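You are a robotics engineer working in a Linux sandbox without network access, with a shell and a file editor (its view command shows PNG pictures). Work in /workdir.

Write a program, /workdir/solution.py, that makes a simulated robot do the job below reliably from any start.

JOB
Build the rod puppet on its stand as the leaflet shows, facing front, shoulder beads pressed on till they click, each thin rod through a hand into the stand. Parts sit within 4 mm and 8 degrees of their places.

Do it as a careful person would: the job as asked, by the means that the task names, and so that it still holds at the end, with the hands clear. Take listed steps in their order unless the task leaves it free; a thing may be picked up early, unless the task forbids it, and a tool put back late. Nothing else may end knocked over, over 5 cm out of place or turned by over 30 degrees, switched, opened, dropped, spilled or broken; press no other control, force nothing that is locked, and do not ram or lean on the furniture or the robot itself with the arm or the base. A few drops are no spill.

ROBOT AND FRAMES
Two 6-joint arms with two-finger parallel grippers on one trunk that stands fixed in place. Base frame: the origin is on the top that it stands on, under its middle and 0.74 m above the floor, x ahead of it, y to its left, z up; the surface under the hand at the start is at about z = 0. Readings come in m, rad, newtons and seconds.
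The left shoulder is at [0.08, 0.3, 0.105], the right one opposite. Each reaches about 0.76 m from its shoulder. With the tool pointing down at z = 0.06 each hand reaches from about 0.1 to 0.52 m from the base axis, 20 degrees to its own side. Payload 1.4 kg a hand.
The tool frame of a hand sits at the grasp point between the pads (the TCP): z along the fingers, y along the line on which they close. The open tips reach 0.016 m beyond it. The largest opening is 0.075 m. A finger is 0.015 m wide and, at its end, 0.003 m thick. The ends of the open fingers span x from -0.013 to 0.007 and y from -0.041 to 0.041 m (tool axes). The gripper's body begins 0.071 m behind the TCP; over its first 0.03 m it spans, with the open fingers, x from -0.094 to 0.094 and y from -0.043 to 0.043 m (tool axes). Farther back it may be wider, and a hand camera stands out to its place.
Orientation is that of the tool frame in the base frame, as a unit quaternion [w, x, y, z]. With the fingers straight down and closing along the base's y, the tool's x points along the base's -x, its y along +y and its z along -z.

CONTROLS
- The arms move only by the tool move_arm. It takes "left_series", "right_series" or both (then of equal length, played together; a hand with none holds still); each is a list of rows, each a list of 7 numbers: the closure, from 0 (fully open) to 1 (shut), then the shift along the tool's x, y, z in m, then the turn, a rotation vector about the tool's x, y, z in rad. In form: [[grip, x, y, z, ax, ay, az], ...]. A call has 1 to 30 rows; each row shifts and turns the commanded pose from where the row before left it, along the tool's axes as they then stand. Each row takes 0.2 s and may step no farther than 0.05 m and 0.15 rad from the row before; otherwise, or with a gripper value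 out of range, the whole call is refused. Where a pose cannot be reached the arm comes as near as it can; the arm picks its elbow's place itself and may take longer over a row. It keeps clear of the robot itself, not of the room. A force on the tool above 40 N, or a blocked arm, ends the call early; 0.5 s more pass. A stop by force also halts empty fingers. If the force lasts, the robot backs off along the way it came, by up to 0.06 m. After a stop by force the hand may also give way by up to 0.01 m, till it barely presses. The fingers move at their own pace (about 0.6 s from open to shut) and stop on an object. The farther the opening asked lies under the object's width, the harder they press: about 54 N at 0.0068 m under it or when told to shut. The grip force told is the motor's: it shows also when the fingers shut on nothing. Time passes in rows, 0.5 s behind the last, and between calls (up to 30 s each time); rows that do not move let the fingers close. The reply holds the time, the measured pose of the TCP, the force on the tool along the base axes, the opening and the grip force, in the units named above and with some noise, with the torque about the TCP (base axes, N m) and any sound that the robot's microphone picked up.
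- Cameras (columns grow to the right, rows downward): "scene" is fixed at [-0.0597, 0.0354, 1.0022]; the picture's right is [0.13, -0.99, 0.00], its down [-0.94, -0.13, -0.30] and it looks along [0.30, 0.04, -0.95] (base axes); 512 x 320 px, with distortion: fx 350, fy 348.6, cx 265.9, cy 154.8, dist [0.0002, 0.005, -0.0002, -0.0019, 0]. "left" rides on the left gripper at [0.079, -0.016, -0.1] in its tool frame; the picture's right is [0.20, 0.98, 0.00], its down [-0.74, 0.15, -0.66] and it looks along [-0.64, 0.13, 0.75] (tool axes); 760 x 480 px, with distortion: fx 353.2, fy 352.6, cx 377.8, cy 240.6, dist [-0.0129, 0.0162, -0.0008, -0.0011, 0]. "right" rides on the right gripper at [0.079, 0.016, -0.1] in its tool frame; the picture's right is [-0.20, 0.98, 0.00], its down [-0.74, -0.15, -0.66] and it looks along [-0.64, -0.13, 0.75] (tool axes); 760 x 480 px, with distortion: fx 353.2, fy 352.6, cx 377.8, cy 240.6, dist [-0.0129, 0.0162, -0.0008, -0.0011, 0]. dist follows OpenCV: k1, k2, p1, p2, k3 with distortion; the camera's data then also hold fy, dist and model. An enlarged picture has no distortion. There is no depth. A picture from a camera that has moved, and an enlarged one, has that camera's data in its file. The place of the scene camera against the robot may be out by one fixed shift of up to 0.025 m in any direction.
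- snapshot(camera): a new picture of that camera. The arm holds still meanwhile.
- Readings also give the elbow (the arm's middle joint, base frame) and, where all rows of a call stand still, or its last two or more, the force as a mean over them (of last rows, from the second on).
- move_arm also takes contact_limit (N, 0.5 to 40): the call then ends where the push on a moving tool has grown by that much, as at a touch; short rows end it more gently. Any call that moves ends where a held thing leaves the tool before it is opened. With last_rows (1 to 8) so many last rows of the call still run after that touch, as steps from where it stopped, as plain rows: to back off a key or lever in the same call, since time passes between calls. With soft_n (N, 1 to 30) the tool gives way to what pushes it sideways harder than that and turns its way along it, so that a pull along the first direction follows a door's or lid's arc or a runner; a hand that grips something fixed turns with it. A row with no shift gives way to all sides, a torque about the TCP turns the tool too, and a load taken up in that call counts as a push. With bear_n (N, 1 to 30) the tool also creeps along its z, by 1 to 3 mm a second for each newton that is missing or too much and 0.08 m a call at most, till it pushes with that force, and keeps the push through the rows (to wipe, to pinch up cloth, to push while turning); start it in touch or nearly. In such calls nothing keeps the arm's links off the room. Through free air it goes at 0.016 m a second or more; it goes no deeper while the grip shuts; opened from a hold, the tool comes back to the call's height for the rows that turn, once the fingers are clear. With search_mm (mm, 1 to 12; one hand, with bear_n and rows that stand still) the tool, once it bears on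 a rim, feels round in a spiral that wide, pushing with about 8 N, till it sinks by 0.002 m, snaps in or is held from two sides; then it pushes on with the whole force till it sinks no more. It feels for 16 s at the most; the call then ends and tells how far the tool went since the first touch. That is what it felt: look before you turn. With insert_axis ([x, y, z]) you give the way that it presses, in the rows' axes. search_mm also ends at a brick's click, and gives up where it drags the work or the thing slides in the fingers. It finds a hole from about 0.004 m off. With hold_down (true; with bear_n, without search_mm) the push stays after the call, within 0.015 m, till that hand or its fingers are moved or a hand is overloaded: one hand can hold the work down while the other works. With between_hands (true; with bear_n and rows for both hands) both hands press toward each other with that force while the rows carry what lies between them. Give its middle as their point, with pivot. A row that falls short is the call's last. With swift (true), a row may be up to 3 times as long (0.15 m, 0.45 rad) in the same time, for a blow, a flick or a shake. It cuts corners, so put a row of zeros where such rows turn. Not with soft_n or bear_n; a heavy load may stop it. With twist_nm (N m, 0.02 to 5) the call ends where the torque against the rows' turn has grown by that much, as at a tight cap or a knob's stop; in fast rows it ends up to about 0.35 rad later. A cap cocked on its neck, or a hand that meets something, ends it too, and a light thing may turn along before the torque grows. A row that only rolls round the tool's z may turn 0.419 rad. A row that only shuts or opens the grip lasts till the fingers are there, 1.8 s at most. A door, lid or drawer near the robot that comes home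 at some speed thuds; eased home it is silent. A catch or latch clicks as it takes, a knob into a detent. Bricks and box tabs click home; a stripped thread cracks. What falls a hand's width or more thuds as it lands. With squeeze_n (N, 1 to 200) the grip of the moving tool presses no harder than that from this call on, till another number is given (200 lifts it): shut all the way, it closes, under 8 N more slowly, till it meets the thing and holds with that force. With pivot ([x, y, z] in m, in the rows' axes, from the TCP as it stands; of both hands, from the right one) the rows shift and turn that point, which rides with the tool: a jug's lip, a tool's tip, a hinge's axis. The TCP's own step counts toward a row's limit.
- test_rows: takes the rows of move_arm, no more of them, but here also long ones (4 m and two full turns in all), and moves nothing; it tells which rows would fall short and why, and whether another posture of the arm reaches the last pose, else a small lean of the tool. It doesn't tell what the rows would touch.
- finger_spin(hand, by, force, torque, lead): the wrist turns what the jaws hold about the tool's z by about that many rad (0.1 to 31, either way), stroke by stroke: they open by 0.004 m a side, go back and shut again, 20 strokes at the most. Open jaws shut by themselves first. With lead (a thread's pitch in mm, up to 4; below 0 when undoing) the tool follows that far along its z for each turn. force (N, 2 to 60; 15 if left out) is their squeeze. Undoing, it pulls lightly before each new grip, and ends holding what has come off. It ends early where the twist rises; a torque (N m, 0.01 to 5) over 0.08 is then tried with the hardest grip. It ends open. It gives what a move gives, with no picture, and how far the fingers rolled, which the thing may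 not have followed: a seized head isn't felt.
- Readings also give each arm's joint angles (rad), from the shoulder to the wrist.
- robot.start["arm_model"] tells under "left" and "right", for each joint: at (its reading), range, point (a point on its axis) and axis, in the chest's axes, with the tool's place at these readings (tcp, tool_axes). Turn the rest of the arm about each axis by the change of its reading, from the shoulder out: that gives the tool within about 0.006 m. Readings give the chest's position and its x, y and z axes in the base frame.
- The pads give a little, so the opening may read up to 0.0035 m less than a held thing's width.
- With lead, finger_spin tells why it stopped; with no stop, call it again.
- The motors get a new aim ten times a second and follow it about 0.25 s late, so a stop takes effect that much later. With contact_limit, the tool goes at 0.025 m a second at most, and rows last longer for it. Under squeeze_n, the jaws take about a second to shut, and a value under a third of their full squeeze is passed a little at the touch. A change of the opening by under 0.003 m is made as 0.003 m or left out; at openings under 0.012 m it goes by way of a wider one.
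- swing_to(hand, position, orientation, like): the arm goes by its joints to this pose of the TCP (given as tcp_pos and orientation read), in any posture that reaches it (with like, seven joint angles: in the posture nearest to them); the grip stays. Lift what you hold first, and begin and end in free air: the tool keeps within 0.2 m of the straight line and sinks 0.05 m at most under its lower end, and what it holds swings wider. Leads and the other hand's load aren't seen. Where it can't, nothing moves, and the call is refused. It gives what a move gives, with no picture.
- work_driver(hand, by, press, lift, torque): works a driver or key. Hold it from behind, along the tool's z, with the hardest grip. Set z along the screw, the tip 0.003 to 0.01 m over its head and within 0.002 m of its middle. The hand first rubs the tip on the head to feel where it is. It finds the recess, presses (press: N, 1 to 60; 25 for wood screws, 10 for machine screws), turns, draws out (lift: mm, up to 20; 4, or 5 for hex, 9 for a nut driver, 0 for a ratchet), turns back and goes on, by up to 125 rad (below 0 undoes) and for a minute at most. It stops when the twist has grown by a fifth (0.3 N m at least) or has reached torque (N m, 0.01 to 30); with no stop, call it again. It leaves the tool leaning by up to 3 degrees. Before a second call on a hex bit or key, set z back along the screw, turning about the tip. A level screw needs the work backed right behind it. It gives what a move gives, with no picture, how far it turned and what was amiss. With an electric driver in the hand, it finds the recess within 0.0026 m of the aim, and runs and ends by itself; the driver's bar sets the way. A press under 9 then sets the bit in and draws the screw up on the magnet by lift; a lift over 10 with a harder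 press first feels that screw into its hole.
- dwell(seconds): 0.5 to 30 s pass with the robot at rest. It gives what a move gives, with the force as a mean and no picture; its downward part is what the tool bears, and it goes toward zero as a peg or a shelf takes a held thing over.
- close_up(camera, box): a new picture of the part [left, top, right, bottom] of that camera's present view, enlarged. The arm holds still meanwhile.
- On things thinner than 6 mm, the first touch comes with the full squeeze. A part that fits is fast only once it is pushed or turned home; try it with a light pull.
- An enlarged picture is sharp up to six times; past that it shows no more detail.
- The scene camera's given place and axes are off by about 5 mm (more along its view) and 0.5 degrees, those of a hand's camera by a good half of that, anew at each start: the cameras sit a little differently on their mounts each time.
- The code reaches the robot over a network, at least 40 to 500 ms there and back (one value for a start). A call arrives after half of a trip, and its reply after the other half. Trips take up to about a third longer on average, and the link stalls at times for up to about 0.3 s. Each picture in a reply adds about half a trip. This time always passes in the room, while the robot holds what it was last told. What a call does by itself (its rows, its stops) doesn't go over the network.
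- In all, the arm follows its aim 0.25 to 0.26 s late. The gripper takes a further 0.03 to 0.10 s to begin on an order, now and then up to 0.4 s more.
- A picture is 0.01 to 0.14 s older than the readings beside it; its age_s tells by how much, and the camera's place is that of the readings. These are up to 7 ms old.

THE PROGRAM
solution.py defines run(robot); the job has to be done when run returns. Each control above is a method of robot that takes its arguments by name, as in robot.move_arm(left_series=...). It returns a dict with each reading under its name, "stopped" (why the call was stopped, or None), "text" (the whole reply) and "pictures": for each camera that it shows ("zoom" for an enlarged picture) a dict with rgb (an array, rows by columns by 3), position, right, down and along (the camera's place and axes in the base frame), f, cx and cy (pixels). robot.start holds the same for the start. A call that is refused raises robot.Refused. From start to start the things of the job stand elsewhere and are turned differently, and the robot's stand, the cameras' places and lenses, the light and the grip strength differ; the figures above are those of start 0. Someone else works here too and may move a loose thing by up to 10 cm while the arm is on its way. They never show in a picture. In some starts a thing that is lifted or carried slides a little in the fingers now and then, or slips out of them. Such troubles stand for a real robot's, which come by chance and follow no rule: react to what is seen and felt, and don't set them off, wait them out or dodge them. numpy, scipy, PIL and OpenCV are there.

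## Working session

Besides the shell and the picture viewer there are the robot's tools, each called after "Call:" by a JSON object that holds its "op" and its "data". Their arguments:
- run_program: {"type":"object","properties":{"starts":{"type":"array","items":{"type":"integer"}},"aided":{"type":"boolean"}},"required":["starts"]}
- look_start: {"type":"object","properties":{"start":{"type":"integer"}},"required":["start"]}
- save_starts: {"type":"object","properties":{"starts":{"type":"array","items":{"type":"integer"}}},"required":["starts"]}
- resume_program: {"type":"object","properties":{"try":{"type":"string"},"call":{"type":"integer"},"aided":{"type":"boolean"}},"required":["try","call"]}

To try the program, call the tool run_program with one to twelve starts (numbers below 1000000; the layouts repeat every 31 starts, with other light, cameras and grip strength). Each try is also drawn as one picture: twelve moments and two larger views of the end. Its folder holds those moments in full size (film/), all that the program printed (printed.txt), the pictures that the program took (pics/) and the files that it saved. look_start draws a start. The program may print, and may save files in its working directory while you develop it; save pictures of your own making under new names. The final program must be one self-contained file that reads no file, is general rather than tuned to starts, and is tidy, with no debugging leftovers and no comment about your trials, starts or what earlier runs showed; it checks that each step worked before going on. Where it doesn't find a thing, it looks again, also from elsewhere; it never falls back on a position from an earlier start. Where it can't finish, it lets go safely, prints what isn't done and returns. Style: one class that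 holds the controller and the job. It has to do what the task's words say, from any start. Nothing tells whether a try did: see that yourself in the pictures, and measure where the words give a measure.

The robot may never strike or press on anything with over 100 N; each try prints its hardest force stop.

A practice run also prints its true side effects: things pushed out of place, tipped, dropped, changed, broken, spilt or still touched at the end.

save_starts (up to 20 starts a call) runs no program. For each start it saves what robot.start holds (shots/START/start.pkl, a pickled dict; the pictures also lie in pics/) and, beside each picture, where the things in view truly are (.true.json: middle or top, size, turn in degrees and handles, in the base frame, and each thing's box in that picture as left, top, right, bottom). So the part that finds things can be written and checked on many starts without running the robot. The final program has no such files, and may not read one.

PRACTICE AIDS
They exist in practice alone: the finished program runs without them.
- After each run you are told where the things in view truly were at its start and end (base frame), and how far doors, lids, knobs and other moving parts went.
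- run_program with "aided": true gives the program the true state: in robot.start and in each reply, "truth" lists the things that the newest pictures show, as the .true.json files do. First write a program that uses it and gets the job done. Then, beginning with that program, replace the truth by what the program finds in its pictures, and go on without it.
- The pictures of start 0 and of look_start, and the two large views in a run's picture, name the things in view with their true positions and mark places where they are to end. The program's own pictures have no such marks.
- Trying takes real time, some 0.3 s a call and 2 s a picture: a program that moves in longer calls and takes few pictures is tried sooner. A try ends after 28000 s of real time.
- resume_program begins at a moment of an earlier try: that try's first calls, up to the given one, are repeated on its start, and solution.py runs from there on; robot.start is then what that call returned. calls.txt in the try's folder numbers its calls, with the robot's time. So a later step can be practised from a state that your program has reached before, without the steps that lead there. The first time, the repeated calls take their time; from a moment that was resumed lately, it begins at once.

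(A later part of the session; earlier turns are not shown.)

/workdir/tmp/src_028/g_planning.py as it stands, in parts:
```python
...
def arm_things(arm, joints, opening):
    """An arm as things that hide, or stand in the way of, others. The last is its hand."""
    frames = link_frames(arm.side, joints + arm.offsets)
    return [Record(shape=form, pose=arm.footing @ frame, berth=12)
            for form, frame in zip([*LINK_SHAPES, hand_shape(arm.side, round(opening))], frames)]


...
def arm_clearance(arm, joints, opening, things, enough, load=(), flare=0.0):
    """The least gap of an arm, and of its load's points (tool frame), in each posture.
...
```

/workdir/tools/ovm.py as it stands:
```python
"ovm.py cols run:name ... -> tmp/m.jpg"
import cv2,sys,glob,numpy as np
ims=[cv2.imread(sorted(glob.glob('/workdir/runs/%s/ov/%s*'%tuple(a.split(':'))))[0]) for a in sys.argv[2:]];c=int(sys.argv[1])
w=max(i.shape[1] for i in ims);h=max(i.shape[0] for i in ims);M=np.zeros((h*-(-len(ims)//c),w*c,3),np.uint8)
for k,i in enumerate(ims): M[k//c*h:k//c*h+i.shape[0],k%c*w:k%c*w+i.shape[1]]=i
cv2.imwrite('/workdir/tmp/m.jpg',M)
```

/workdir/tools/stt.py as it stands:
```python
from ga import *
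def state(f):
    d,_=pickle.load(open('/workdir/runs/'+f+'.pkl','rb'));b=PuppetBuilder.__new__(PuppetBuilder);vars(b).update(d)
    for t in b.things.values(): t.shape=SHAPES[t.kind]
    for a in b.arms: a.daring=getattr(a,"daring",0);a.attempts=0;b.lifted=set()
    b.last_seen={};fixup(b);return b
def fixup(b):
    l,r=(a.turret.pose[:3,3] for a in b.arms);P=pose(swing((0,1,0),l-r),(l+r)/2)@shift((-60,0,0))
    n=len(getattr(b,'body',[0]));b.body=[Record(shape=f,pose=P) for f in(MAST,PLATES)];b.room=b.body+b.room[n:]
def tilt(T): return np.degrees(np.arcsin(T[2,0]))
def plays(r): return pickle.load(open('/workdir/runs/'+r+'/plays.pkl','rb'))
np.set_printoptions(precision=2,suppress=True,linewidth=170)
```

```bash
cd /workdir; cat src/h_choosing.py; cat src/b_parts.py
```

```text
# ---------------------------------------------------------------- choosing grips and viewpoints

def hold(at, width, closing=(0,), cost=0.0, tilt=60, firm=True):
    """A way to hold a thing: the pads' middle, the width there, and the lines of closing in degrees from its x.

    The hand had better not tilt by more than the given degrees. Only a firm hold will do for lifting."""
    return Record(at=np.array(at, float), width=width, closing=closing, cost=cost, tilt=tilt, firm=firm)


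def arm_holds(side):
    return [hold((0, 0, 12.5), 15.5, (-15, 0, 15)), hold((0, 0, 13.5), 15.5, (-30, 30), 0.7),
            hold(HAND_RING * [1, side, 1] - 2 * UP, 13.5, (75, 90, 105), 2.5, firm=False)]


HOLDS = {
    "main rod": [hold((0, 0, z), 12) for z in (150, 164, 178)],
    "thin rod": [hold((0, 0, 120), 12)],
    "skirt": [hold((0, 0, z), 58 - 0.27 * z, cost=(z - 48) / 30) for z in (48, 58, 68)],
    "sash": [hold((0, 0, 11.5), 39)],
    "torso": [hold((0, 0, 38), 29), hold((0, 0, 45), 64, (90,), 1)]
             + [hold((0, y, 45), 6, range(-60, 61, 15), 1.5) for y in (-29, 29)],
    "red arm": arm_holds(-1),
    "blue arm": arm_holds(1),
    "bead": [hold((0, 0, 13), 14, tilt=35)],
    "collar": [hold((0, 0, 11), 34)],
    "head": [hold((0, 0, 71.5), 10, range(0, 180, 15)), hold((0, 0, 57), 38.5, (0,), 1.5), hold((0, 0, 57), 43, (90,), 1.5)],
    "crown": [hold((0, 0, 11.5), 37)],
}
# How a hand may reach for a hold: its tilt in degrees, and how far it stays back.
STANDING_REACHES = [(tilt, 0) for tilt in range(-72, 37, 6)]
LYING_REACHES = [(tilt, back) for tilt in (-132, -114, *range(-96, 97, 12), 114, 132) for back in (0, 4.5)]
SPINS = np.array([upright(0, 0, yaw) for yaw in np.radians(np.arange(0, 360, 10))])
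HOVER = 18


def height_of(kind):
    return SHAPES[kind].rims[:, 2].max()


def foot_radius(kind):
    rims = SHAPES[kind].rims
    return rims[np.abs(rims[:, 2]) < 3, 6].max()


def approach_height(kind):
    return max(height_of(kind) - HOLDS[kind][0].at[2] + 30, 40)


def tool_holding(at, closing, tilt):
    """The tool's pose with its pads at a point; a tilt below zero puts the camera under the hand."""
    turn = rotation(UP * np.radians(closing + 90)) @ rotation([0, -np.radians(tilt), 0]) * [1, -1, -1]
    return pose(turn, at) @ shift(-PAD)


def grip_table(rows):
    return np.rec.array(rows, dtype=[("tool", float, (4, 4)), ("width", float), ("cost", float)])


@functools.cache
def grips_of(kind, standing=True, lifting=True, leaning=False):
    """The tool poses, in a thing's frame, with which a hand may hold it; the width and awkwardness of each.

    A hand that leans to one side needs less room beside the robot's body, but tips the thing as it closes."""
    rows, reaches = [], STANDING_REACHES if standing else LYING_REACHES
    for way in [way for way in HOLDS[kind] if way.firm or not lifting]:
        balls = np.concatenate([hand_balls(side, way.width + spare) for side, spare in zip(SIDES, (3, 12))])
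        margins = balls[:, 3] + 0.08 * np.maximum(-balls[:, 2], 0)
        for closing, half, (tilt, back) in itertools.product(way.closing, [0] if kind in ROUND else [0, 180], reaches):
            tool, cost = tool_holding(way.at, closing + half, tilt) @ shift(-back * UP), way.cost + back + (tilt / way.tilt) ** 2
            if (gap_to_shape(SHAPES[kind], apply(tool, balls[:, :3])) - np.where(balls[:, 2] > -60, balls[:, 3], margins)).min() > 0.2:
                rows += [(tool @ pose(rotation([lean, 0, 0]), PAD) @ shift(-PAD), way.width, cost + 30 * abs(lean))
                         for lean in ((0, -0.1, 0.1, -0.2, 0.2) if leaning else [0])]
    return grip_table(rows)


def present_grips(arm):
    """The grip that a hand has on its load and, as it is not known to the millimetre, the same a little higher."""
    return grip_table([(shift(rise * UP) @ invert(arm.grip), arm.width, rise) for rise in (0, 1.5, 3)])


def opening_for(arm, width):
    """How far the fingers stand apart on their way to and from a grip of this width."""
    return np.minimum(width + np.where(width < 8, 12, 16) * (1 - 0.035 * arm.daring), WIDEST)


def stroke_costs(arm, tools, openings, rise, things):
    """How awkward it is to move the tool straight up from each pose and back; infinite where that cannot be done."""
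    joints = np.array([joints_for(arm, shift(height * UP) @ tools) for height in np.linspace(0, rise, 2 + int(rise / 45))])
    room = joint_room(joints).min(0)
    far = length(tools[:, :2, 3] - arm_base(arm.side)[:2])
    costs = np.where(room > 0.07 - 0.004 * arm.daring, 0.25 / np.clip(room, 0.03, 0.5) + (far / 450) ** 2, np.inf)
    for trouble in arm.shunned:
        costs += np.fmax(6 - 16 * np.abs(joints - trouble).max(2).min(0), 0)
    sight = np.linspace(arm.mount[:3, 3], PAD, 8)[1:-2]
    demands = [(postures, (), 0.04, np.inf) for postures in joints] + [(joints[0], sight, 0.04, 4), (joints[0], sight, 0.12, 1.5)]
    for postures, load, flare, price in demands:
        left = np.flatnonzero(np.isfinite(costs))
        for some in np.array_split(left, len(left) // 300 + 1):
            costs[some] += np.where(arm_clearance(arm, postures[some], openings[some], things, 2, load, flare) > 0.7, 0, price)
    return costs


def best_strokes(arm, kind, frames, grips, rise, things):
    """For a thing in each of some poses, held with each grip: the least cost, and its pose spun to give that."""
    spun = np.asarray(frames)[:, None] @ (SPINS if kind in ROUND else SPINS[:1])
    tools = spun[:, :, None] @ grips.tool
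    level, costs = np.abs(tools[..., 2, 1]) < 0.12 + 0.025 * arm.daring, np.full(tools.shape[:3], np.inf)
    costs[level] = stroke_costs(arm, tools[level], (opening_for(arm, grips.width) * level)[level], rise, things)
    return Record(costs=costs.min(1), poses=spun[np.arange(len(spun))[:, None], costs.argmin(1)])


def viewpoints(arm, point, things, steepness, chance):
    """Postures, well clear of the things, in which an arm's camera faces a point. The nearest come first.

    Where there are few of them, the point may lie farther from the picture's middle."""
    for count, up, sideways, gap in ((5000, 0.36, 0.4, 45), (30000, 0.45, 0.65, 32)):
        back = chance.normal(size=(count, 3))
        back[:, 2] = steepness * np.abs(back[:, 2])
        along, distance = -unit(back), np.sort(chance.uniform(140, 520, count))
        right = unit(np.cross(along, chance.normal(size=(count, 3))))
        cameras = np.tile(np.eye(4), (count, 1, 1))
        aside = rotation(chance.uniform((-up, -sideways, 0), (0, sideways, 0), (count, 3)))
        cameras[:, :3, :3] = np.stack([right, np.cross(along, right), along], -1) @ aside
        cameras[:, :3, 3] = point - along * distance[:, None]
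        joints = joints_for(arm, cameras @ invert(arm.mount))
        joints = joints[joint_room(joints) > 0.12]
        joints = joints[arm_clearance(arm, joints, WIDEST, things, gap + 1) > gap]
        if len(joints) >= 12:
            break
    return joints


def edge_knowledge(thing, view, things, point, reach):
    """The inverse covariance of a thing's place, as its edges near a point would give it in a view."""
    edges = visible_edges(thing, view, [other for other in [*things, *view.robot] if other is not thing])
    normals = edges.normals[length(edges.points - point) < reach]
    floor = np.hypot(0.1, 0.4 * length(point - view.pose[:3, 3]) / view.f)
    return np.linalg.inv(np.linalg.inv(normals.T @ normals / 0.6 ** 2 + 1e-4 * np.eye(3)) + floor ** 2 * np.eye(3))


def vagueness(knowledge):
    """How uncertain the places of some things are against each other, in mm; their heights count less."""
    return np.sqrt(np.diag(np.linalg.inv(knowledge + np.eye(3) / 9).sum(0)) @ [1, 1, 0.2])
# ---------------------------------------------------------------- the things of the job

# Each colour's shades: redness, blueness and brightness (see tones), then their deviations.
SHADES = {
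    TABLE: [(0.01, 0.00, -0.07, 0.05, 0.05, 0.24)],
    WOOD: [(-0.16, -0.03, 0.53, 0.04, 0.04, 0.20), (-0.19, -0.12, 0.54, 0.05, 0.15, 0.20),
           (-0.09, -0.16, -0.02, 0.05, 0.10, 0.25), (-0.08, -0.32, -0.1, 0.05, 0.08, 0.25)],
    GOLD: [(0.08, -0.74, -0.19, 0.05, 0.08, 0.22), (-0.02, -0.59, 0.03, 0.05, 0.09, 0.19),
           (-0.10, -0.51, 0.34, 0.04, 0.07, 0.20), (-0.16, -0.33, 0.65, 0.06, 0.11, 0.24)],
    RED: [(0.66, -0.09, -0.99, 0.10, 0.12, 0.28), (0.50, 0.10, -0.57, 0.11, 0.10, 0.22),
          (0.30, 0.25, 0.01, 0.11, 0.05, 0.22)],
    GREEN: [(-0.49, -0.21, -0.80, 0.11, 0.07, 0.19), (-0.71, -0.05, -0.05, 0.09, 0.09, 0.30)],
    BLUE: [(-0.23, 0.42, -0.74, 0.09, 0.11, 0.29), (-0.47, 0.58, -0.37, 0.07, 0.06, 0.38)],
    WHITE: [(-0.20, 0.08, 0.18, 0.05, 0.05, 0.28), (-0.26, 0.16, 0.69, 0.04, 0.05, 0.22)],
    BLACK: [(-0.09, 0.11, -1.08, 0.10, 0.09, 0.28)],
    BROWN: [(0.06, -0.08, -0.63, 0.04, 0.05, 0.24), (-0.03, 0.03, -0.27, 0.05, 0.06, 0.19),
            (0.12, -0.15, -1.15, 0.07, 0.10, 0.25)],
    BATIK: [(0.15, -0.22, -0.93, 0.04, 0.07, 0.18), (0.05, -0.08, -0.75, 0.06, 0.07, 0.18),
            (-0.21, 0.12, 0.12, 0.05, 0.05, 0.21), (-0.08, 0.02, -0.27, 0.04, 0.05, 0.18),
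            (-0.27, 0.16, 0.75, 0.04, 0.03, 0.15), (0.08, -0.17, -0.3, 0.04, 0.04, 0.14)],
    GREY: [(-0.29, 0.25, -0.15, 0.06, 0.08, 0.40), (-0.15, 0.10, -0.7, 0.07, 0.09, 0.30)],
    BORE: [(-0.12, 0.06, -1.20, 0.11, 0.30, 0.48), (-0.86, -0.18, -0.95, 0.06, 0.08, 0.35),
           (0.12, -0.05, -1.6, 0.08, 0.12, 0.30)],
}

# Each thing's origin is at the foot of its axis; z is up and x is its front.
STAND_TOP = 26
SOCKET_FLOOR = 6
HAND_HOLES = {"red arm": (45.3, -40.5, STAND_TOP), "blue arm": (45.3, 40.5, STAND_TOP)}
ROD_HOLES = {"main rod": (-5, -75, SOCKET_FLOOR), "first thin rod": (-5, 0, SOCKET_FLOOR),
             "second thin rod": (-5, 70, SOCKET_FLOOR)}
POSTS = {arm: (-12, 40 * side, 72) for arm, side in (("red arm", -1), ("blue arm", 1))}
SHOULDERS = {arm: (0, 29 * side, 32) for arm, side in (("red arm", -1), ("blue arm", 1))}
HAND_RING = np.array([45.6, 10.1, -36.4])
PIN = [(3.0, 0, WOOD), (3.0, 19.7, WOOD), (2.0, 21.2, WOOD), (0, 21.5)]
SLEEVE = [(3.3, 0, GOLD), (7.7, 0, GOLD), (7.8, 11.6, GOLD), (6.8, 13.2, GOLD), (3.3, 13.2, BORE), (3.3, 0)]
BEAD = [(0, 0, RED), (5.5, 0, RED), (7.0, 2.1, RED), (7.2, 10.7, RED), (6.4, 11.9, GOLD), (3.2, 15, GOLD), (0, 15)]
TORSO = (lathe([(6.3, 0, GREEN), (11, 0, GREEN), (11, 50, GREEN), (6.3, 50, BORE), (6.3, 0)])
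         + [c for side in (-1, 1) for c in
            lathe([(12.0, 0, GREEN), (11.9, 9.8, GREEN), (14.4, 30.1, GREEN), (14.3, 42.8, GREEN), (10.5, 49.9)], (0, 3.8 * side, 0))
            + disc(4, (0, 10.4 * side, 49.8), GREEN) + [c for x in (-5, 5) for c in disc(3.6, (x, 8.7 * side, 49.8), GREEN)]
            + limb((0, 16 * side, 26.9), (0, 26 * side, 27.1), 5.0, 5.5, [(0, GREEN)])
            + lathe([(0, 21, GOLD), (4.6, 22.7, GOLD), (7.8, 28, GOLD), (7.7, 32, GOLD), (3.0, 32)], (0, 29 * side, 0))])


def puppet_arm(side, cuff):
    shoulder, elbow, hand = (0, 14.0 * side, 2.9), (-2.5, 17.1 * side, -36.0), HAND_RING * [1, side, 1] - 9.5 * UP
    return shape(lathe(SLEEVE)
                 + limb((0, 7 * side, 8.3), shoulder, 4.2, 5.7, [(0, WHITE)]) + ball(shoulder, 5.8, WHITE)
                 + limb(shoulder, elbow, 5.2, 4.0, [(0, WHITE), (13.9, cuff), (23.7, WHITE)]) + ball(elbow, 4.6, WHITE)
                 + limb(elbow, (40, 10.9 * side, -41.9), 4.4, 3.0, [(0, WHITE), (21.0, cuff), (37.5, WHITE)])
                 + lathe([(3.6, 0, WHITE), (5.9, 0, WHITE), (6.8, 1.6, WHITE), (6.8, 7.5, WHITE), (5.5, 9.8, WHITE),
                          (3.6, 9.4, WHITE), (3.6, 0)], hand)
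                 + ball((52.8, 10.0 * side, -41.4), 4.3, WHITE))


SHAPES = {
    "stand": shape(
        disc(6.3, (0, 0, STAND_TOP), BORE) + [c for at in HAND_HOLES.values() for c in disc(3.0, at, BORE)],
        [box((-45, 68), (-70, 70), (0, STAND_TOP), BROWN),
         box((-11.5, 11.5), (70, 92), (0, 3), GREY), box((-11.5, 11.5), (-92, -70), (0, 3), GREY)]),
    "leaflet": shape([], [block([(x, y, z) for x, z in ((0, 0), (-186, 266), (-194, 266), (-194, 0)) for y in (-210, 210)], NOTHING)]),
    "rod holder": shape([c for at, radius in zip(ROD_HOLES.values(), (6.3, 3, 3)) for c in disc(radius, at + 20 * UP, BORE)],
                        [box((-35, 35), (-110, 110), (0, 26), WOOD)]),
    "arm holder": shape(
        [c for x, y, z in POSTS.values() for c in lathe([(7.5, 15, WOOD), (7.5, z, WOOD), (2.4, z, WOOD), (2.4, 84, WOOD), (0, 84)], (x, y, 0))],
        [box((-30, 30), (-85, 85), (0, 15.1), WOOD)]),
    "main rod": shape(lathe([(0, 0, WOOD), (4.5, 0, WOOD), (6, 2.7, WOOD), (6, 187.3, WOOD), (4.5, 190, WOOD), (0, 190)])),
    "thin rod": shape(lathe([(0, 0, WOOD), (1.5, 0, WOOD), (2.5, 2, WOOD), (2.5, 110, BROWN), (6.0, 112.5, BROWN), (6.0, 124.2, BROWN),
                             (3.1, 128, BROWN), (0, 128)])),
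    "skirt": shape(lathe([(6.3, 0, WOOD), (28.4, 0, BATIK), (23.3, 39, BATIK), (17.6, 78, WOOD), (6.3, 78, BORE), (6.3, 0)])),
    "sash": shape(lathe([(7.3, 0, RED), (18.0, 0, RED), (19.7, 1.6, RED), (19.9, 2.7, GOLD), (20, 4.3, RED),
                         (20, 9.7, GOLD), (19.9, 11.3, RED), (19.7, 12.4, RED), (18.0, 14, RED),
                         (7.3, 14, BORE), (6.4, 13, BORE), (6.4, 1, BORE), (7.3, 0)])),
    "torso": shape(TORSO + [c for at in SHOULDERS.values() for c in lathe(PIN, at)]),
    "beaded torso": shape(TORSO + [c for at in SHOULDERS.values() for c in lathe(SLEEVE, at) + lathe(BEAD, at + 13.5 * UP)]),
    "red arm": puppet_arm(-1, RED),
    "blue arm": puppet_arm(1, BLUE),
    "bead": shape(lathe(BEAD)),
    "collar": shape(lathe([(6.3, 0, BLUE), (17.2, 0, BLUE), (17.0, 9.0, GOLD), (9.3, 12, GOLD), (6.3, 12, BORE), (6.3, 0)])),
    "head": shape(
        lathe([(0, 0, WHITE), (11.9, 0, WHITE), (10.7, 14.0, WHITE), (11, 20)])
        + lathe([(9.2, 14, WHITE), (14.3, 20, WHITE), (16.5, 28, WHITE), (17.0, 38, WHITE), (15.2, 51)], (3.3, 0, 0))
        + [c for side in (-1, 1) for c in
           lathe([(16.4, 47.7, GOLD), (19.4, 54, GOLD), (19.1, 58.9, GOLD), (0, 60.0)], (2.4 * side, 0, 0))]
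        + lathe([(5.0, 59, WOOD), (5.0, 69.2, WOOD), (3.7, 72, WOOD), (0, 72)])
        + lathe([(7.1, 17, BLACK), (14.0, 24, BLACK), (17.7, 34, BLACK), (16.9, 44, BLACK), (15.7, 51)], (-7.6, 0, 0))
        + limb((17.8, 0, 42), (26.2, 0, 31.4), 1.9, 2.5, [(0, WHITE)]) + ball((26.6, 0, 31.0), 2.6, WHITE)
        + limb((-23.0, 0, 32.0), (-30.2, 0, 44.5), 6.5, 4.8, [(0, BLACK)]) + ball((-30.2, 0, 44.7), 4.7, BLACK)
        + limb((-29.6, 0, 44.6), (-24.8, 0, 53.4), 4.5, 2.6, [(0, BLACK)])
        + [c for side in (-1, 1) for c in
           lathe([(0, 25.3, GOLD), (5.7, 31, GOLD), (6.9, 38, GOLD), (6.0, 45, GOLD), (0, 49.0)], (-3.3, 15.2 * side, 0))]),
    "crown": shape(lathe([(0, 0, GOLD), (18.1, 0, GOLD), (18.6, 12.2, GOLD), (15.5, 16.0, RED),
                          (16.2, 22.1, RED), (14.6, 24.5, GOLD), (8.9, 32.1, GOLD), (4.1, 36.0, GOLD), (5.7, 38.0, GOLD), (2.0, 42, GOLD), (0, 42)])),
}
ROUND = {"main rod", "thin rod", "skirt", "sash", "bead", "collar", "crown"}

# The walls, and the back of the table with its tins, as seen from the stand, which is screwed to the table.
SURROUNDINGS = [box((-500, -395), (-1500, 700), (0, 1500), NOTHING), box((-500, 1000), (595, 700), (0, 1500), NOTHING),
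                box((-400, -240), (260, 600), (0, 56), NOTHING)]
LEAFLET_FOOT = (-187, -3, 0)
WORK_LOW, WORK_HIGH = np.array([-320, -580]), np.array([400, 580])


def seated(kind, parent, seat, depth, above=None):
    return Record(kind=kind, parent=parent, seat=np.array(seat, float), depth=depth, above=above or parent)


# The parts in the leaflet's order: what each goes on, where it sits on that, how deep it slides to get there,
# and which part it then lies just above.
STEPS = {
    "main rod": seated("main rod", "stand", (0, 0, SOCKET_FLOOR), 20),
    "skirt": seated("skirt", "main rod", (0, 0, 20), 170, "stand"),
    "sash": seated("sash", "main rod", (0, 0, 98), 92, "skirt"),
    "torso": seated("torso", "main rod", (0, 0, 112), 78, "sash"),
    "red arm": seated("red arm", "torso", SHOULDERS["red arm"], 21.5),
    "blue arm": seated("blue arm", "torso", SHOULDERS["blue arm"], 21.5),
    "first bead": seated("bead", "torso", SHOULDERS["red arm"] + 13.5 * UP, 8, "red arm"),
    "second bead": seated("bead", "torso", SHOULDERS["blue arm"] + 13.5 * UP, 8, "blue arm"),
    "collar": seated("collar", "main rod", (0, 0, 162), 28, "torso"),
    "head": seated("head", "main rod", (0, 0, 174), 16, "collar"),
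    "crown": seated("crown", "head", (0, 0, 60), 12),
    "first thin rod": seated("thin rod", "stand", HAND_HOLES["red arm"] - 20 * UP, 20, "red arm"),
    "second thin rod": seated("thin rod", "stand", HAND_HOLES["blue arm"] - 20 * UP, 20, "blue arm"),
}
HOLDERS = {"rod holder": ROD_HOLES, "arm holder": POSTS}
HOLDER_OF = {name: holder for holder, parts in HOLDERS.items() for name in parts}


def thing_at(kind, frame, doubt=None):
    return Record(kind=kind, shape=SHAPES[kind], pose=frame, doubt=doubt, support=0.0, shown=0)
```

```bash
cd /workdir; grep -n "" runs/028_start3/log.txt | sed -n '/STEP a head/,$p' | cut -c1-200 | head -60; grep "plan\|SETBACK\|INJECT\|STEP" runs/028_start3/log.txt | cut -c1-160 | head -70
```

```text
638: 985 1874 === STEP a head cpu 278
639: 987 1882 TEXT left hand out of reach, approached as far as the arm can: row 18 (row 18: the arm would meet the other arm; short by 0.014 m and 0.07 rad)
640: 989 1885 TEXT left hand out of reach, approached as far as the arm can: row 2 (row 2: the arm would meet the other arm; short by 0.007 m and 0.035 rad)
641: 991 1887 TEXT left hand out of reach, approached as far as the arm can: row 2 (row 2: the arm would meet the other arm; short by 0.008 m and 0.035 rad)
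642: 993 1889 TEXT left hand out of reach, approached as far as the arm can: row 2 (row 2: the arm would meet the other arm; short by 0.009 m and 0.035 rad)
643: 995 1892 TEXT left hand out of reach, approached as far as the arm can: row 2 (row 2: the arm would meet the other arm; short by 0.008 m and 0.035 rad)
644: 997 1894 TEXT left hand out of reach, approached as far as the arm can: row 2 (row 2: the arm would meet the other arm; short by 0.009 m and 0.035 rad)
645: 999 1896 TEXT left hand out of reach, approached as far as the arm can: row 2 (row 2: the arm would meet the other arm; short by 0.009 m and 0.035 rad)
646:1001 1898 TEXT left hand out of reach, approached as far as the arm can: row 2 (row 2: the arm would meet the other arm; short by 0.009 m and 0.035 rad)
647:1003 1901 TEXT left hand out of reach, approached as far as the arm can: row 2 (row 2: the arm would meet the other arm; short by 0.008 m and 0.035 rad)
648:1005 1903 TEXT left hand out of reach, approached as far as the arm can: row 1 (row 1: the arm would meet the other arm; short by 0.003 m and 0.017 rad)
649:1007 1905 TEXT left hand out of reach, approached as far as the arm can: row 1 (row 1: the arm would meet the other arm; short by 0.003 m and 0.017 rad)
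650:1009 1907 TEXT left hand out of reach, approached as far as the arm can: row 2 (row 2: the arm would meet the other arm; short by 0.009 m and 0.035 rad)
651:1009 1907 SETBACK persist Setback the left arm was stopped
652:1009 1907 ERROR [('<module>', 42), ('build', 2401), ('g', 32), ('persist', 2386), ('add_part', 2355), ('fetch', 2337), ('park_both', 1490), ('travel', 1468), ('sweep', 1428), ('play2', 88), ('play
  50  120 === STEP a main rod cpu 37
  55  131 plan main rod left tilt -48 w12 cost 5.5 at(443 -63 8)  
  70  158 INJECT main rod lift
  70  158 INJECT drop
  96  195 plan main rod left tilt -48 w12 cost 5.5 at(446 -63 6)  
 145  284 === STEP a skirt cpu 49
 150  298 plan skirt left tilt -59 w39 cost 7.0 at(458 299 0)  
 205  408 === STEP a sash cpu 58
 210  421 plan sash left tilt -48 w39 cost 5.9 at(271 256 -0)  
 250  496 === STEP a torso cpu 65
 256  512 plan torso left tilt -42 w64 cost 7.2 at(481 531 0)  
 294  579 === STEP a red arm cpu 72
 299  593 plan red arm left tilt -48 w15 cost 6.3 at(284 -32 73)  
 346  675 === STEP a blue arm cpu 86
 351  690 plan blue arm right tilt -48 w15 cost 5.8 at(285 -113 73)  
 403  784 === STEP a first bead cpu 105
 409  802 plan first bead left tilt -29 w14 cost 6.5 at(229 -195 -0)  
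 450  871 === STEP a second bead cpu 111
 455  886 plan second bead right tilt -35 w14 cost 7.2 at(327 -252 -0)  
 469  908 INJECT second bead high
 471  912 INJECT drop
 497  955 plan second bead right tilt -84 w14 cost 25.1 at(295 -173 8) spot(208 80) 
 525 1009 plan second bead left tilt -48 w14 cost 7.4 at(210 77 5)  
 802 1534 SETBACK measure Setback the bead is not seen in the hand
 843 1625 plan second bead left tilt -29 w14 cost 5.2 at(120 94 -0)  
 894 1708 === STEP s torso cpu 266
 900 1724 plan torso right tilt -42 w14 cost 3.6 at(410 98 164)  turn torso -37
 925 1769 === STEP a collar cpu 271
 928 1777 plan collar left tilt -42 w34 cost 5.1 at(249 172 -0)  
 985 1874 === STEP a head cpu 278
1009 1907 SETBACK persist Setback the left arm was stopped
```

```bash
cd /workdir; cat src/g_planning.py; cat > tmp/s3.py <<'E'
import sys;sys.path.insert(0,'/workdir/tools')
from stt import *
b=state('028_start3/state_a_head');P=plays('028_start3')
L,R=b.arms
print(L.joints,R.joints,L.opening,R.opening)
for p in P:
    if p['call']>=985:
        q=p['q'];print(p['call'],q,arm_clearance(L,q[None],L.opening,arm_things(R,R.joints,R.opening),100),[arm_clearance(L,q[None],L.opening,[t],100)[0].round() for t in arm_things(R,R.joints,R.opening)])
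E
OPENBLAS_NUM_THREADS=1 python tmp/s3.py; grep -h "out of reach" runs/02[3-8]*/log.txt | cut -c1-200 | grep -v "left hand out of reach, approached as far as the arm can: row [12] " 
```

```text
# ---------------------------------------------------------------- keeping clear

def beads_along(start, end, radius, count):
    return [(*place, radius) for place in np.linspace(start, end, count)]


# Balls (x, y, z, radius) that cover the links, in the frames that link_frames gives.
LINK_BALLS = [np.array(balls) for balls in (
    beads_along((0, 0, -150), (0, 0, -50), 45, 3) + [(0, 0, 0, 55)],
    beads_along((-45, 0, -215), (-8, 0, -50), 48, 4) + [(0, 0, 0, 48)],
    [(-15, 0, -35, 45), (-25, 0, 0, 48)],
    [ball for y in (-35, -12, 12, 35) for ball in beads_along((-84, y, -78), (-6, y, -78), 18, 4)]
    + beads_along((-44, 0, -115), (-44, 0, -185), 36, 3) + [(-84, 0, -102, 20)] + beads_along((0, 0, -124), (64, 0, -118), 15, 4))]


def finger_balls():
    balls = []
    for z in (14, 10, 5, -1, -8, -16, -25, -35, -46, -58):
        least, thickness = (np.interp(-z, -FINGER[:, 0], column) for column in FINGER.T[1:])
        radius = thickness / 2
        balls += beads_along((least + radius, radius, z), (7.5 - radius, radius, z), radius, 4 if z > 0 else 6)
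    return np.array(balls)


FINGER_BALLS = finger_balls()


def hand_balls(side, opening):
    finger = FINGER_BALLS + [0, opening / 2, 0, 0]
    return np.r_[finger, finger * [1, -1, 1, 1], LINK_BALLS[3], [(85, -17 * SIDES[side], -112, 20)]]


def thing_balls(thing):
    points = line_points(thing.shape, np.array([500.0, 0, 0]), 9)[0]
    return points[np.unique(points // 7, axis=0, return_index=True)[1]]


@functools.lru_cache(64)
def hand_shape(side, opening):
    fingers = [block([(x, way * (opening / 2 + y), z) for z, least, thick in FINGER[first:last] for x in (least, 7.5)
                      for y in (0, thick)], GREY) for way in (-1, 1) for first, last in ((0, 3), (2, 4), (3, 6))]
    camera = -17 * SIDES[side]
    return shape(lathe([(29, -90, GREY), (29, -200, GREY), (0, -200)], (-44, 0, 0))
                 + limb((-16, 0, -125), (85, camera, -120), 9, 9, [(0, GREY)]),
                 [*fingers, box((-96, 7), (-48, 48), (-90, -61), GREY), box((-95, -72), (-20, 20), (-111, -90), GREY),
                  box((76, 100), (camera - 13, camera + 13), (-127, -109), GREY)])


LINK_SHAPES = [shape([cone for *at, radius in balls for cone in ball(at, radius - 4, GREY)]) for balls in LINK_BALLS[:3]]
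TURRET = shape(lathe([(58, 0, GREY), (45, 20, GREY), (58, 110, GREY), (40, 160, GREY), (0, 160)]))
PLATES = shape([], [block([(60 + x * 35, 300 * side + y * half, z) for x in (-1, 1) for y in (-1, 1)
                           for half, z in ((101, 0), (101, 20), (35, 58))], GREY) for side in (-1, 1)])
MAST = shape(lathe([(52, 0, GREY), (52, 18, GREY), (30, 55, GREY), (25, 100, GREY), (0, 100)])
             + limb((0, 0, 85), (-160, 0, 540), 20, 26, [(0, GREY)]), [box((-220, -60), (-70, 70), (560, 700), GREY)])
# Rounded boxes (frame, two corners, berth) about the robot's body, which an arm refuses to take its hand into.
BODY_ZONES = [*((shift(arm_base(side)), (-35, -105, -200), (35, 105, -50), 8) for side in SIDES),
              (np.eye(4), (-30, -8, -100), (11, 8, 33), 47), (np.eye(4), 0, 81 * UP, 38),
              (pose(rotation([0, -0.34, 0]), (34, 0, 0)), 0, 600 * UP, 25)]
UPPER_ARM_ZONES = [(-272 * UP, -220 * UP, 50), ((0, -33, -240), (0, 33, 0), 31)]


def arm_things(arm, joints, opening):
    """An arm as things that hide, or stand in the way of, others. The last is its hand."""
    frames = link_frames(arm.side, joints + arm.offsets)
    return [Record(shape=form, pose=arm.footing @ frame, berth=12)
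            for form, frame in zip([*LINK_SHAPES, hand_shape(arm.side, round(opening))], frames)]


def clearance(centres, radii, things, enough):
    """For each row of balls, the least gap to the things and to the table, counted up to what is enough."""
    gaps = np.minimum((centres[..., 2] - radii).min(1), enough)
    for thing in things:
        sizes = radii + getattr(thing, "berth", 0)
        squares = ((centres - apply(thing.pose, thing.shape.middle)) ** 2).sum(2)
        rows, columns = np.nonzero(squares < (thing.shape.radius + sizes + enough) ** 2)
        if len(rows):
            found = gap_to_shape(thing.shape, apply(invert(thing.pose), centres[rows, columns]))
            np.minimum.at(gaps, rows, found - sizes[columns])
    return gaps


def own_gap(side, joints, centres, radii):
    """For each posture, how far the hand's balls keep from the zones about the robot that it will not enter."""
    elbow, _, wrist, tool = link_frames(side, joints)
    gaps = length(wrist[:, :2, 3] - arm_base(side)[:2]) - 58
    for frame, low, high, berth in BODY_ZONES + [(elbow, *zone) for zone in UPPER_ARM_ZONES]:
        frames = invert(frame) @ tool
        middles = frames[:, :3] @ [-10, 0, -90, 1]
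        near = length(middles - np.clip(middles, low, high)) < berth + 200
        local = apply_each(frames[near], np.broadcast_to(centres, (len(near), *centres.shape[1:]))[near])
        gaps[near] = np.minimum(gaps[near], (length(local - np.clip(local, low, high)) - radii).min(1) - berth)
    return gaps


def arm_clearance(arm, joints, opening, things, enough, load=(), flare=0.0):
    """The least gap of an arm, and of its load's points (tool frame), in each posture.

    With a flare, the arm counts as thicker by that share of the distance from its fingertips."""
    hand = np.r_[hand_balls(arm.side, 0), np.c_[np.reshape(load, (-1, 3)), np.ones(len(load))]]
    finger = np.r_[np.repeat([1, -1], len(FINGER_BALLS)), np.zeros(len(hand) - 2 * len(FINGER_BALLS))]
    opened = hand[:, :3] + np.outer(opening, finger)[..., None] * [0, 0.5, 0]
    frames = arm.footing @ np.array(link_frames(arm.side, joints + arm.offsets))
    centres = np.concatenate(list(map(apply_each, frames, [*(balls[:, :3] for balls in LINK_BALLS[:3]), opened])), 1)
    radii = np.r_[np.concatenate(LINK_BALLS[:3])[:, 3] + 200 * flare,
                  hand[:, 3] + flare * np.maximum(length((hand[:, :3] - PAD)[:, ::2]) - 10, 0)]
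    own = own_gap(arm.side, joints, opened, hand[:, 3]) + 0.35 * arm.daring - 110 * flare
    return np.minimum(clearance(centres, radii, things, enough), 1.5 * own)


JOINT_LEVER = np.array([400, 400, 350, 250, 200, 130])


def between(start, end, stride):
    """Postures from just after the start to the end, such that no point moves much more than a stride."""
    count = int(np.ceil(max(length((end - start) * JOINT_LEVER) / stride, 1)))
    return np.linspace(start, end, count + 1)[1:]


def find_way(start, goal, gap_of, wanted):
    """Postures that lead from start to goal with a good gap to everything, or None."""
    ends = np.array([start, goal])
    end_gaps = gap_of(ends, wanted)

    def free_steps(a, b):
        path = between(a, b, 12)
        needed = (end_gaps - 3 + 0.12 * length((path[:, None] - ends) * JOINT_LEVER)).min(1)
        blocked = np.flatnonzero(gap_of(path, wanted) < np.minimum(needed, wanted - 3))
        return (path[:max(blocked[0] - 1, 0)], False) if len(blocked) else (path, True)

    def grow(tree, towards):
        branch = min(tree, key=lambda branch: length((branch[-1] - towards) * JOINT_LEVER))
        steps, arrived = free_steps(branch[-1], towards)
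        if len(steps):
            tree.append([*branch, steps[-1]])
        return len(steps), arrived

    if free_steps(start, goal)[1]:
        return [goal]
    chance, trees, ways = np.random.default_rng(0), ([[start]], [[goal]]), []
    for turn in range(600):
        near = ends[turn % 2] + chance.random() ** 2 * (ends[1 - turn % 2] - ends[turn % 2])
        near = near + (chance.normal(size=6) * 70 - [0, 90, 30, 0, 0, 0]) / JOINT_LEVER * chance.uniform(0.3, 1 + turn / 200)
        if grow(trees[turn % 2], np.clip(near, JOINT_LOW + 0.06, JOINT_HIGH - 0.06))[0]:
            if grow(trees[1 - turn % 2], trees[turn % 2][-1][-1])[1]:
                ways.append(trees[0][-1] + trees[1][-1][-2::-1])
        if len(ways) >= 3:
            break
    if not ways:
        return None
    way = min(ways, key=lambda way: length(np.diff(way, axis=0) * JOINT_LEVER).sum())
    short = [start]
    while len(way) > 1:
        way = way[next(k for k in range(len(way) - 1, 0, -1) if k == 1 or free_steps(way[0], way[k])[1]):]
        short.append(way[0])
    return short[1:]
[-0.32  0.16  1.3   1.3  -0.58  0.98] [ 1.62  0.32  1.3   1.04 -0.96  0.28] 50.4 29.7
987 [ 0.53 -0.57  1.68  1.32 -0.08  0.  ] [34.83] [np.float64(91.0), np.float64(91.0), np.float64(53.0), np.float64(35.0)]
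989 [ 0.54 -0.57  1.68  1.33 -0.08  0.01] [34.33] [np.float64(91.0), np.float64(91.0), np.float64(51.0), np.float64(34.0)]
991 [ 0.54 -0.57  1.67  1.33 -0.08  0.01] [34.28] [np.float64(92.0), np.float64(92.0), np.float64(51.0), np.float64(34.0)]
993 [ 0.54 -0.57  1.67  1.33 -0.08  0.01] [34.24] [np.float64(92.0), np.float64(92.0), np.float64(51.0), np.float64(34.0)]
995 [ 0.54 -0.57  1.67  1.33 -0.08  0.01] [34.24] [np.float64(92.0), np.float64(92.0), np.float64(51.0), np.float64(34.0)]
997 [ 0.55 -0.57  1.68  1.33 -0.08  0.  ] [34.3] [np.float64(91.0), np.float64(91.0), np.float64(51.0), np.float64(34.0)]
999 [ 0.55 -0.57  1.68  1.33 -0.08  0.  ] [34.3] [np.float64(91.0), np.float64(91.0), np.float64(51.0), np.float64(34.0)]
1001 [ 0.55 -0.57  1.67  1.33 -0.08  0.  ] [34.27] [np.float64(91.0), np.float64(91.0), np.float64(51.0), np.float64(34.0)]
1003 [ 0.55 -0.57  1.67  1.33 -0.08  0.01] [34.25] [np.float64(91.0), np.float64(91.0), np.float64(51.0), np.float64(34.0)]
1005 [ 0.55 -0.57  1.67  1.33 -0.08  0.01] [34.2] [np.float64(92.0), np.float64(92.0), np.float64(51.0), np.float64(34.0)]
1007 [ 0.55 -0.57  1.67  1.33 -0.08  0.01] [34.2] [np.float64(92.0), np.float64(92.0), np.float64(51.0), np.float64(34.0)]
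1009 [ 0.55 -0.57  1.67  1.33 -0.08  0.01] [34.17] [np.float64(92.0), np.float64(92.0), np.float64(51.0), np.float64(34.0)]
 344  590 TEXT right hand out of reach, approached as far as the arm can: row 11 (row 11: the arm would meet the robot's body; short by 0.012 m and 0.052 rad)
 350  603 TEXT right hand out of reach, approached as far as the arm can: row 13 (row 13: the arm would meet the robot's body; short by 0.004 m and 0.035 rad)
 356  617 TEXT right hand out of reach, approached as far as the arm can: row 11 (row 11: the arm would meet the robot's body; short by 0.012 m and 0.052 rad)
 362  630 TEXT right hand out of reach, approached as far as the arm can: row 12 (row 12: the arm would meet the robot's body; short by 0.004 m and 0.017 rad)
 368  644 TEXT right hand out of reach, approached as far as the arm can: row 11 (row 11: the arm would meet the robot's body; short by 0.009 m and 0.035 rad)
 373  657 TEXT right hand out of reach, approached as far as the arm can: row 12 (row 12: the arm would meet the robot's body; short by 0.003 m and 0.017 rad)
 379  671 TEXT right hand out of reach, approached as far as the arm can: row 11 (row 11: the arm would meet the robot's body; short by 0.012 m and 0.052 rad)
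 385  684 TEXT right hand out of reach, approached as far as the arm can: row 13 (row 13: the arm would meet the robot's body; short by 0.005 m and 0.035 rad)
 391  698 TEXT right hand out of reach, approached as far as the arm can: row 10 (row 10: the arm would meet the robot's body; short by 0.007 m and 0.035 rad)
 397  712 TEXT right hand out of reach, approached as far as the arm can: row 13 (row 13: the arm would meet the robot's body; short by 0.005 m and 0.035 rad)
  51  119 TEXT right hand out of reach, approached as far as the arm can: row 1 (row 1: the arm would meet the robot's body; short by 0.024 m and 0.052 rad)
 557 1098 TEXT right hand out of reach, approached as far as the arm can: row 15 (row 15: the arm would meet the robot's body; short by 0.032 m and 0.087 rad)
 565 1138 TEXT right hand out of reach, approached as far as the arm can: row 11 (row 11: the arm would meet the robot's body; short by 0.023 m and 0.07 rad)
 573 1177 TEXT right hand out of reach, approached as far as the arm can: row 10 (row 10: the arm would meet the robot's body; short by 0.025 m and 0.07 rad)
 581 1219 TEXT right hand out of reach, approached as far as the arm can: row 11 (row 11: the arm would meet the robot's body; short by 0.025 m and 0.07 rad)
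 589 1258 TEXT right hand out of reach, approached as far as the arm can: row 11 (row 11: the arm would meet the robot's body; short by 0.023 m and 0.07 rad)
 597 1294 TEXT right hand out of reach, approached as far as the arm can: row 4 (row 4: the arm would meet the robot's body; short by 0.028 m and 0.087 rad)
 605 1329 TEXT right hand out of reach, approached as far as the arm can: row 4 (row 4: the arm would meet the robot's body; short by 0.027 m and 0.087 rad)
 613 1365 TEXT right hand out of reach, approached as far as the arm can: row 4 (row 4: the arm would meet the robot's body; short by 0.027 m and 0.087 rad)
 621 1403 TEXT right hand out of reach, approached as far as the arm can: row 11 (row 11: the arm would meet the robot's body; short by 0.024 m and 0.07 rad)
 629 1440 TEXT right hand out of reach, approached as far as the arm can: row 9 (row 9: the arm would meet the robot's body; short by 0.026 m and 0.07 rad)
 637 1478 TEXT right hand out of reach, approached as far as the arm can: row 10 (row 10: the arm would meet the robot's body; short by 0.027 m and 0.087 rad)
 642 1178 TEXT left hand out of reach, approached as far as the arm can: row 19 (row 19: the arm would meet the robot's body; short by 0.025 m and 0.105 rad)
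 650 1209 TEXT left hand out of reach, approached as far as the arm can: row 6 (row 6: the arm would meet the robot's body; short by 0.023 m and 0.087 rad)
 658 1236 TEXT left hand out of reach, approached as far as the arm can: row 6 (row 6: the arm would meet the robot's body; short by 0.017 m and 0.07 rad)
 666 1263 TEXT left hand out of reach, approached as far as the arm can: row 6 (row 6: the arm would meet the robot's body; short by 0.019 m and 0.07 rad)
 674 1291 TEXT left hand out of reach, approached as far as the arm can: row 6 (row 6: the arm would meet the robot's body; short by 0.011 m and 0.035 rad)
 682 1320 TEXT left hand out of reach, approached as far as the arm can: row 6 (row 6: the arm would meet the robot's body; short by 0.019 m and 0.07 rad)
 690 1347 TEXT left hand out of reach, approached as far as the arm can: row 6 (row 6: the arm would meet the robot's body; short by 0.003 m and 0.017 rad)
 698 1375 TEXT left hand out of reach, approached as far as the arm can: row 6 (row 6: the arm would meet the robot's body; short by 0.026 m and 0.105 rad)
 706 1402 TEXT left hand out of reach, approached as far as the arm can: row 6 (row 6: the arm would meet the robot's body; short by 0.003 m and 0.017 rad)
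 714 1430 TEXT left hand out of reach, approached as far as the arm can: row 5 (row 5: the arm would meet the robot's body; short by 0.005 m and 0.017 rad)
 724 1473 TEXT left hand out of reach, approached as far as the arm can: row 6 (row 6: the arm would meet the robot's body; short by 0.017 m and 0.07 rad)
 653 1103 TEXT left hand out of reach, approached as far as the arm can: row 6 (row 6: the arm would meet the robot's body; short by 0.008 m and 0.035 rad)
 385  649 TEXT right hand out of reach, approached as far as the arm can: row 11 (row 11: the arm would meet the robot's body; short by 0.007 m and 0.035 rad)
 336  581 TEXT right hand out of reach, approached as far as the arm can: row 12 (row 12: the arm would meet the robot's body; short by 0.006 m and 0.035 rad)
 342  596 TEXT right hand out of reach, approached as far as the arm can: row 12 (row 12: the arm would meet the robot's body; short by 0.007 m and 0.052 rad)
 348  609 TEXT right hand out of reach, approached as far as the arm can: row 12 (row 12: the arm would meet the robot's body; short by 0.006 m and 0.035 rad)
 354  624 TEXT right hand out of reach, approached as far as the arm can: row 11 (row 11: the arm would meet the robot's body; short by 0.004 m and 0.017 rad)
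 360  637 TEXT right hand out of reach, approached as far as the arm can: row 12 (row 12: the arm would meet the robot's body; short by 0.008 m and 0.052 rad)
 366  651 TEXT right hand out of reach, approached as far as the arm can: row 12 (row 12: the arm would meet the robot's body; short by 0.006 m and 0.035 rad)
 372  665 TEXT right hand out of reach, approached as far as the arm can: row 12 (row 12: the arm would meet the robot's body; short by 0.006 m and 0.035 rad)
 378  679 TEXT right hand out of reach, approached as far as the arm can: row 11 (row 11: the arm would meet the robot's body; short by 0.007 m and 0.035 rad)
 384  692 TEXT right hand out of reach, approached as far as the arm can: row 12 (row 12: the arm would meet the robot's body; short by 0.006 m and 0.035 rad)
 357  623 TEXT left hand out of reach, approached as far as the arm can: row 5 (row 5: the arm would meet the other arm; short by 0.007 m and 0.017 rad)
 377  635 TEXT left hand out of reach, approached as far as the arm can: row 30 (row 30: the arm would meet the other arm; short by 0.008 m and 0.017 rad)
 421  729 TEXT left hand out of reach, approached as far as the arm can: row 5 (row 5: the arm would meet the other arm; short by 0.003 m and 0.0 rad)
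 413  723 TEXT left hand out of reach, approached as far as the arm can: row 8 (row 8: the arm would meet the other arm; short by 0.016 m and 0.052 rad)
1181 3280 TEXT left hand out of reach, approached as far as the arm can: row 20 (row 20: the arm would meet the other arm; short by 0.005 m and 0.017 rad)
 987 1882 TEXT left hand out of reach, approached as far as the arm can: row 18 (row 18: the arm would meet the other arm; short by 0.014 m and 0.07 rad)
```

```bash
cd /workdir; sed -n '/ 525 1009 plan/,/ 843 1625 plan/p' runs/028_start3/log.txt | grep -v "carry 3\|align" | cut -c1-170 | head -60; python tools/ovm.py 2 028_start3:0541 028_start3:0550 >/dev/null; ls runs/028_start3/ov | awk -F_ '$1>525 && $1<600' | tr '\n' ' '
```

```text
 525 1009 plan second bead left tilt -48 w14 cost 7.4 at(210 77 5)  
 530 1018   fit l bead s48/88 d(-0.3 1.1 -0.0) r(-0.2 0.2 -4.8)
 530 1018   fit l bead s48/88 d(-0.3 1.2 -0.3) r(-0.2 0.2 -5.5)
 534 1023   fit l bead s50/89 d(-0.3 -0.1 -0.0) r(-0.1 0.2 -1.8)
 534 1023   fit l bead s50/91 d(-0.3 0.1 -0.5) r(-0.1 0.2 -3.0)
 537 1029 picked op 14.3 off (-0.5 0.0 0.6)
 541 1035   fit l bead s47/77 d(0.7 -0.4 -0.1) r(-0.7 0.6 0.2)
 541 1035   fit l bead s61/76 d(3.6 2.4 -11.9) r(-4.9 5.3 -0.1)
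 547 1049   fit lr torso s41/520 d(-0.1 0.1 0.1) r(0.1 -0.6 -0.1)
 547 1049   fit lr torso s64/433 d(0.4 -0.2 0.1) r(0.1 -0.6 0.0) bead s33/159 d(-2.7 -2.4 -2.1) r(-0.1 0.6 -0.0)
 547 1049   fit lr torso s64/439 d(0.6 0.1 0.1) r(0.2 -0.7 -0.0) bead s55/124 d(-11.3 -0.9 -0.0) r(-3.4 -10.4 -0.1)
 547 1049  measured (-11.8 -2.0 16.7) tilt (-10.1 3.3) (-0.7 -0.2)
 548 1053   carry 8.0 (0.1 -1.3 7.4) F (-4 2 -4) op 14.1
 550 1053   fit lr torso s31/520 d(0.2 -0.5 0.2) r(0.6 -0.6 -0.0)
 550 1053   fit lr torso s45/436 d(-0.5 -1.7 -0.6) r(-1.2 -0.1 0.4) bead s48/147 d(-0.7 0.0 4.9) r(0.5 2.2 0.0)
 550 1053   fit lr torso s45/437 d(-0.2 -1.5 -0.4) r(-0.9 -0.3 0.4) bead s49/147 d(-1.0 0.1 4.8) r(2.6 8.7 0.1)
 550 1053   fit lr torso s45/439 d(-0.6 -1.7 -0.6) r(-1.2 -0.1 0.4) bead s46/155 d(0.1 0.0 3.9) r(3.4 10.7 0.1)
 550 1053  measured (-0.2 -0.7 12.4) tilt (1.5 -0.7) (-0.2 1.2)
 551 1058   carry 8.0 (-0.3 -0.5 9.9) F (4 -3 3) op 14.1
 553 1058   fit lr torso s29/520 d(0.1 -0.6 -0.0) r(-1.4 -0.4 0.3)
 553 1058   fit lr torso s45/429 d(-0.2 -0.2 0.2) r(0.2 -0.4 -0.3) bead s42/159 d(-0.1 -0.5 -0.9) r(0.6 1.7 -0.0)
 553 1058   fit lr torso s45/430 d(-0.2 -0.2 0.1) r(0.2 -0.2 -0.5) bead s42/156 d(-0.8 -0.4 -1.2) r(3.2 11.1 -0.1)
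 553 1058   fit lr torso s45/430 d(-0.1 -0.2 0.1) r(0.2 -0.2 -0.5) bead s42/157 d(-0.8 -0.4 -1.1) r(3.2 11.2 -0.1)
 553 1058  measured (0.8 -0.5 9.5) tilt (-0.9 1.0) (-0.4 -0.2)
 557 1067   carry -2.0 (0.7 -0.3 1.5) F (-1 -0 3) op 14.1
 558 1069   carry -2.0 (1.4 -0.2 1.3) F (0 -1 5) op 14.1
 559 1070   carry -2.2 (2.1 -1.6 1.2) F (1 -2 4) op 14.1
 560 1072   carry 7.0 (0.2 -0.6 8.0) F (-1 1 -4) op 14.1
 562 1072   fit lr torso s30/515 d(-0.4 0.6 0.3) r(0.5 0.4 3.4)
 562 1072   fit lr torso s44/392 d(-0.4 0.8 0.2) r(0.6 0.5 -0.0) bead s47/154 d(-1.6 -3.5 -0.2) r(0.9 1.9 -0.0)
 562 1072   fit lr torso s44/395 d(-0.1 0.9 0.2) r(0.6 0.6 -0.3) bead s49/154 d(-2.2 -3.6 -0.5) r(3.5 11.5 -0.0)
 562 1072   fit lr torso s45/393 d(-0.6 0.5 0.2) r(0.5 0.5 -0.1) bead s44/153 d(3.7 -4.8 -1.9) r(2.7 8.6 -0.0)
 562 1072  measured (-2.8 -4.4 8.4) tilt (-0.3 -0.1) (0.4 -0.6)
 563 1077   carry 8.0 (-0.4 -1.1 7.5) F (-2 -1 0) op 14.1
 565 1077   fit lr torso s28/494 d(0.0 -0.7 0.1) r(-1.2 0.3 0.5)
 565 1077   fit lr torso s45/391 d(-0.9 0.4 0.3) r(0.5 0.4 0.1) bead s42/158 d(-1.1 -0.3 -0.5) r(0.7 1.9 -0.0)
 565 1077   fit lr torso s44/394 d(-0.6 0.5 0.2) r(0.5 0.5 -0.0) bead s41/155 d(-1.6 -0.3 -0.7) r(3.1 11.4 0.0)
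 565 1077   fit lr torso s44/395 d(-0.4 0.5 0.2) r(0.5 0.5 0.0) bead s42/155 d(-1.6 -0.4 -0.7) r(3.2 11.8 0.0)
 565 1077  measured (-0.5 -1.5 7.5) tilt (-0.1 -0.2) (0.4 -0.5)
 568 1084   carry -2.0 (1.5 -2.4 2.0) F (3 -3 3) op 14.1
 569 1086   carry -2.0 (2.8 -2.6 2.0) F (2 -2 4) op 14.1
 570 1088   carry 7.0 (-0.4 -0.0 7.6) F (-1 1 -5) op 14.1
 572 1088   fit lr torso s27/512 d(0.3 -0.6 0.2) r(0.0 -0.1 3.7)
 572 1088   fit lr torso s41/403 d(-1.4 0.6 0.2) r(0.5 0.2 3.6) bead s41/161 d(-1.7 0.8 -0.6) r(0.7 1.8 0.0)
 572 1088   fit lr torso s42/400 d(-1.4 0.6 0.2) r(0.5 0.2 3.6) bead s43/164 d(-2.4 1.1 -1.1) r(3.2 10.3 0.1)
 572 1088   fit lr torso s41/402 d(-1.2 0.5 0.1) r(0.4 0.3 3.5) bead s42/161 d(-2.3 0.8 -0.8) r(3.2 11.6 0.2)
 572 1088  measured (-2.2 0.5 7.6) tilt (-0.2 -0.7) (0.1 -0.5)
 574 1094   carry -2.0 (1.9 -1.1 2.3) F (4 -3 2) op 14.1
 575 1096   carry -2.0 (1.7 -2.2 1.9) F (3 -2 5) op 14.1
 576 1097   carry 7.0 (0.7 0.7 9.7) F (-4 4 -4) op 14.1
 581 1105   fit lrr torso s31/739 d(0.0 -0.8 0.2) r(-0.2 -0.2 5.4)
 581 1105   fit lrr torso s49/521 d(-0.9 0.2 0.5) r(0.8 -0.0 -0.2) bead s37/252 d(1.6 2.3 -0.6) r(0.0 0.1 0.0)
 581 1105   fit lrr torso s49/525 d(-1.0 0.3 0.5) r(0.8 0.1 -0.2) bead s37/256 d(1.2 2.5 -0.6) r(1.2 3.2 0.1)
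 581 1105   fit lrr torso s47/525 d(-1.1 0.6 0.8) r(1.3 0.2 -0.3) bead s38/254 d(0.4 3.0 -1.0) r(4.2 12.2 0.2)
 581 1105  measured (0.3 2.8 10.0) tilt (-2.1 -0.2) (-0.0 -0.7)
 584 1113   carry -2.0 (4.4 -1.8 1.2) F (2 -2 4) op 13.9
 585 1115   carry -2.3 (3.8 -1.7 1.0) F (0 -2 -0) op 13.9
 586 1116   carry -2.5 (3.3 -1.1 1.1) F (0 -0 -0) op 13.9
 587 1118   carry 7.0 (0.2 0.4 8.6) F (-2 1 -4) op 13.9
 595 1132   fit lrrr torso s35/1011 d(0.0 -0.6 0.0) r(-0.8 -0.2 2.9)
0530_bead.jpg 0534_bead.jpg 0541_bead.jpg 0547_bead.jpg 0547_torso.jpg 0550_bead.jpg 0550_torso.jpg 0553_bead.jpg 0553_torso.jpg 0562_bead.jpg 0562_torso.jpg 0565_bead.jpg 0565_torso.jpg 0572_bead.jpg 0572_torso.jpg 0581_bead.jpg 0581_torso.jpg 0595_bead.jpg 0595_torso.jpg 
```

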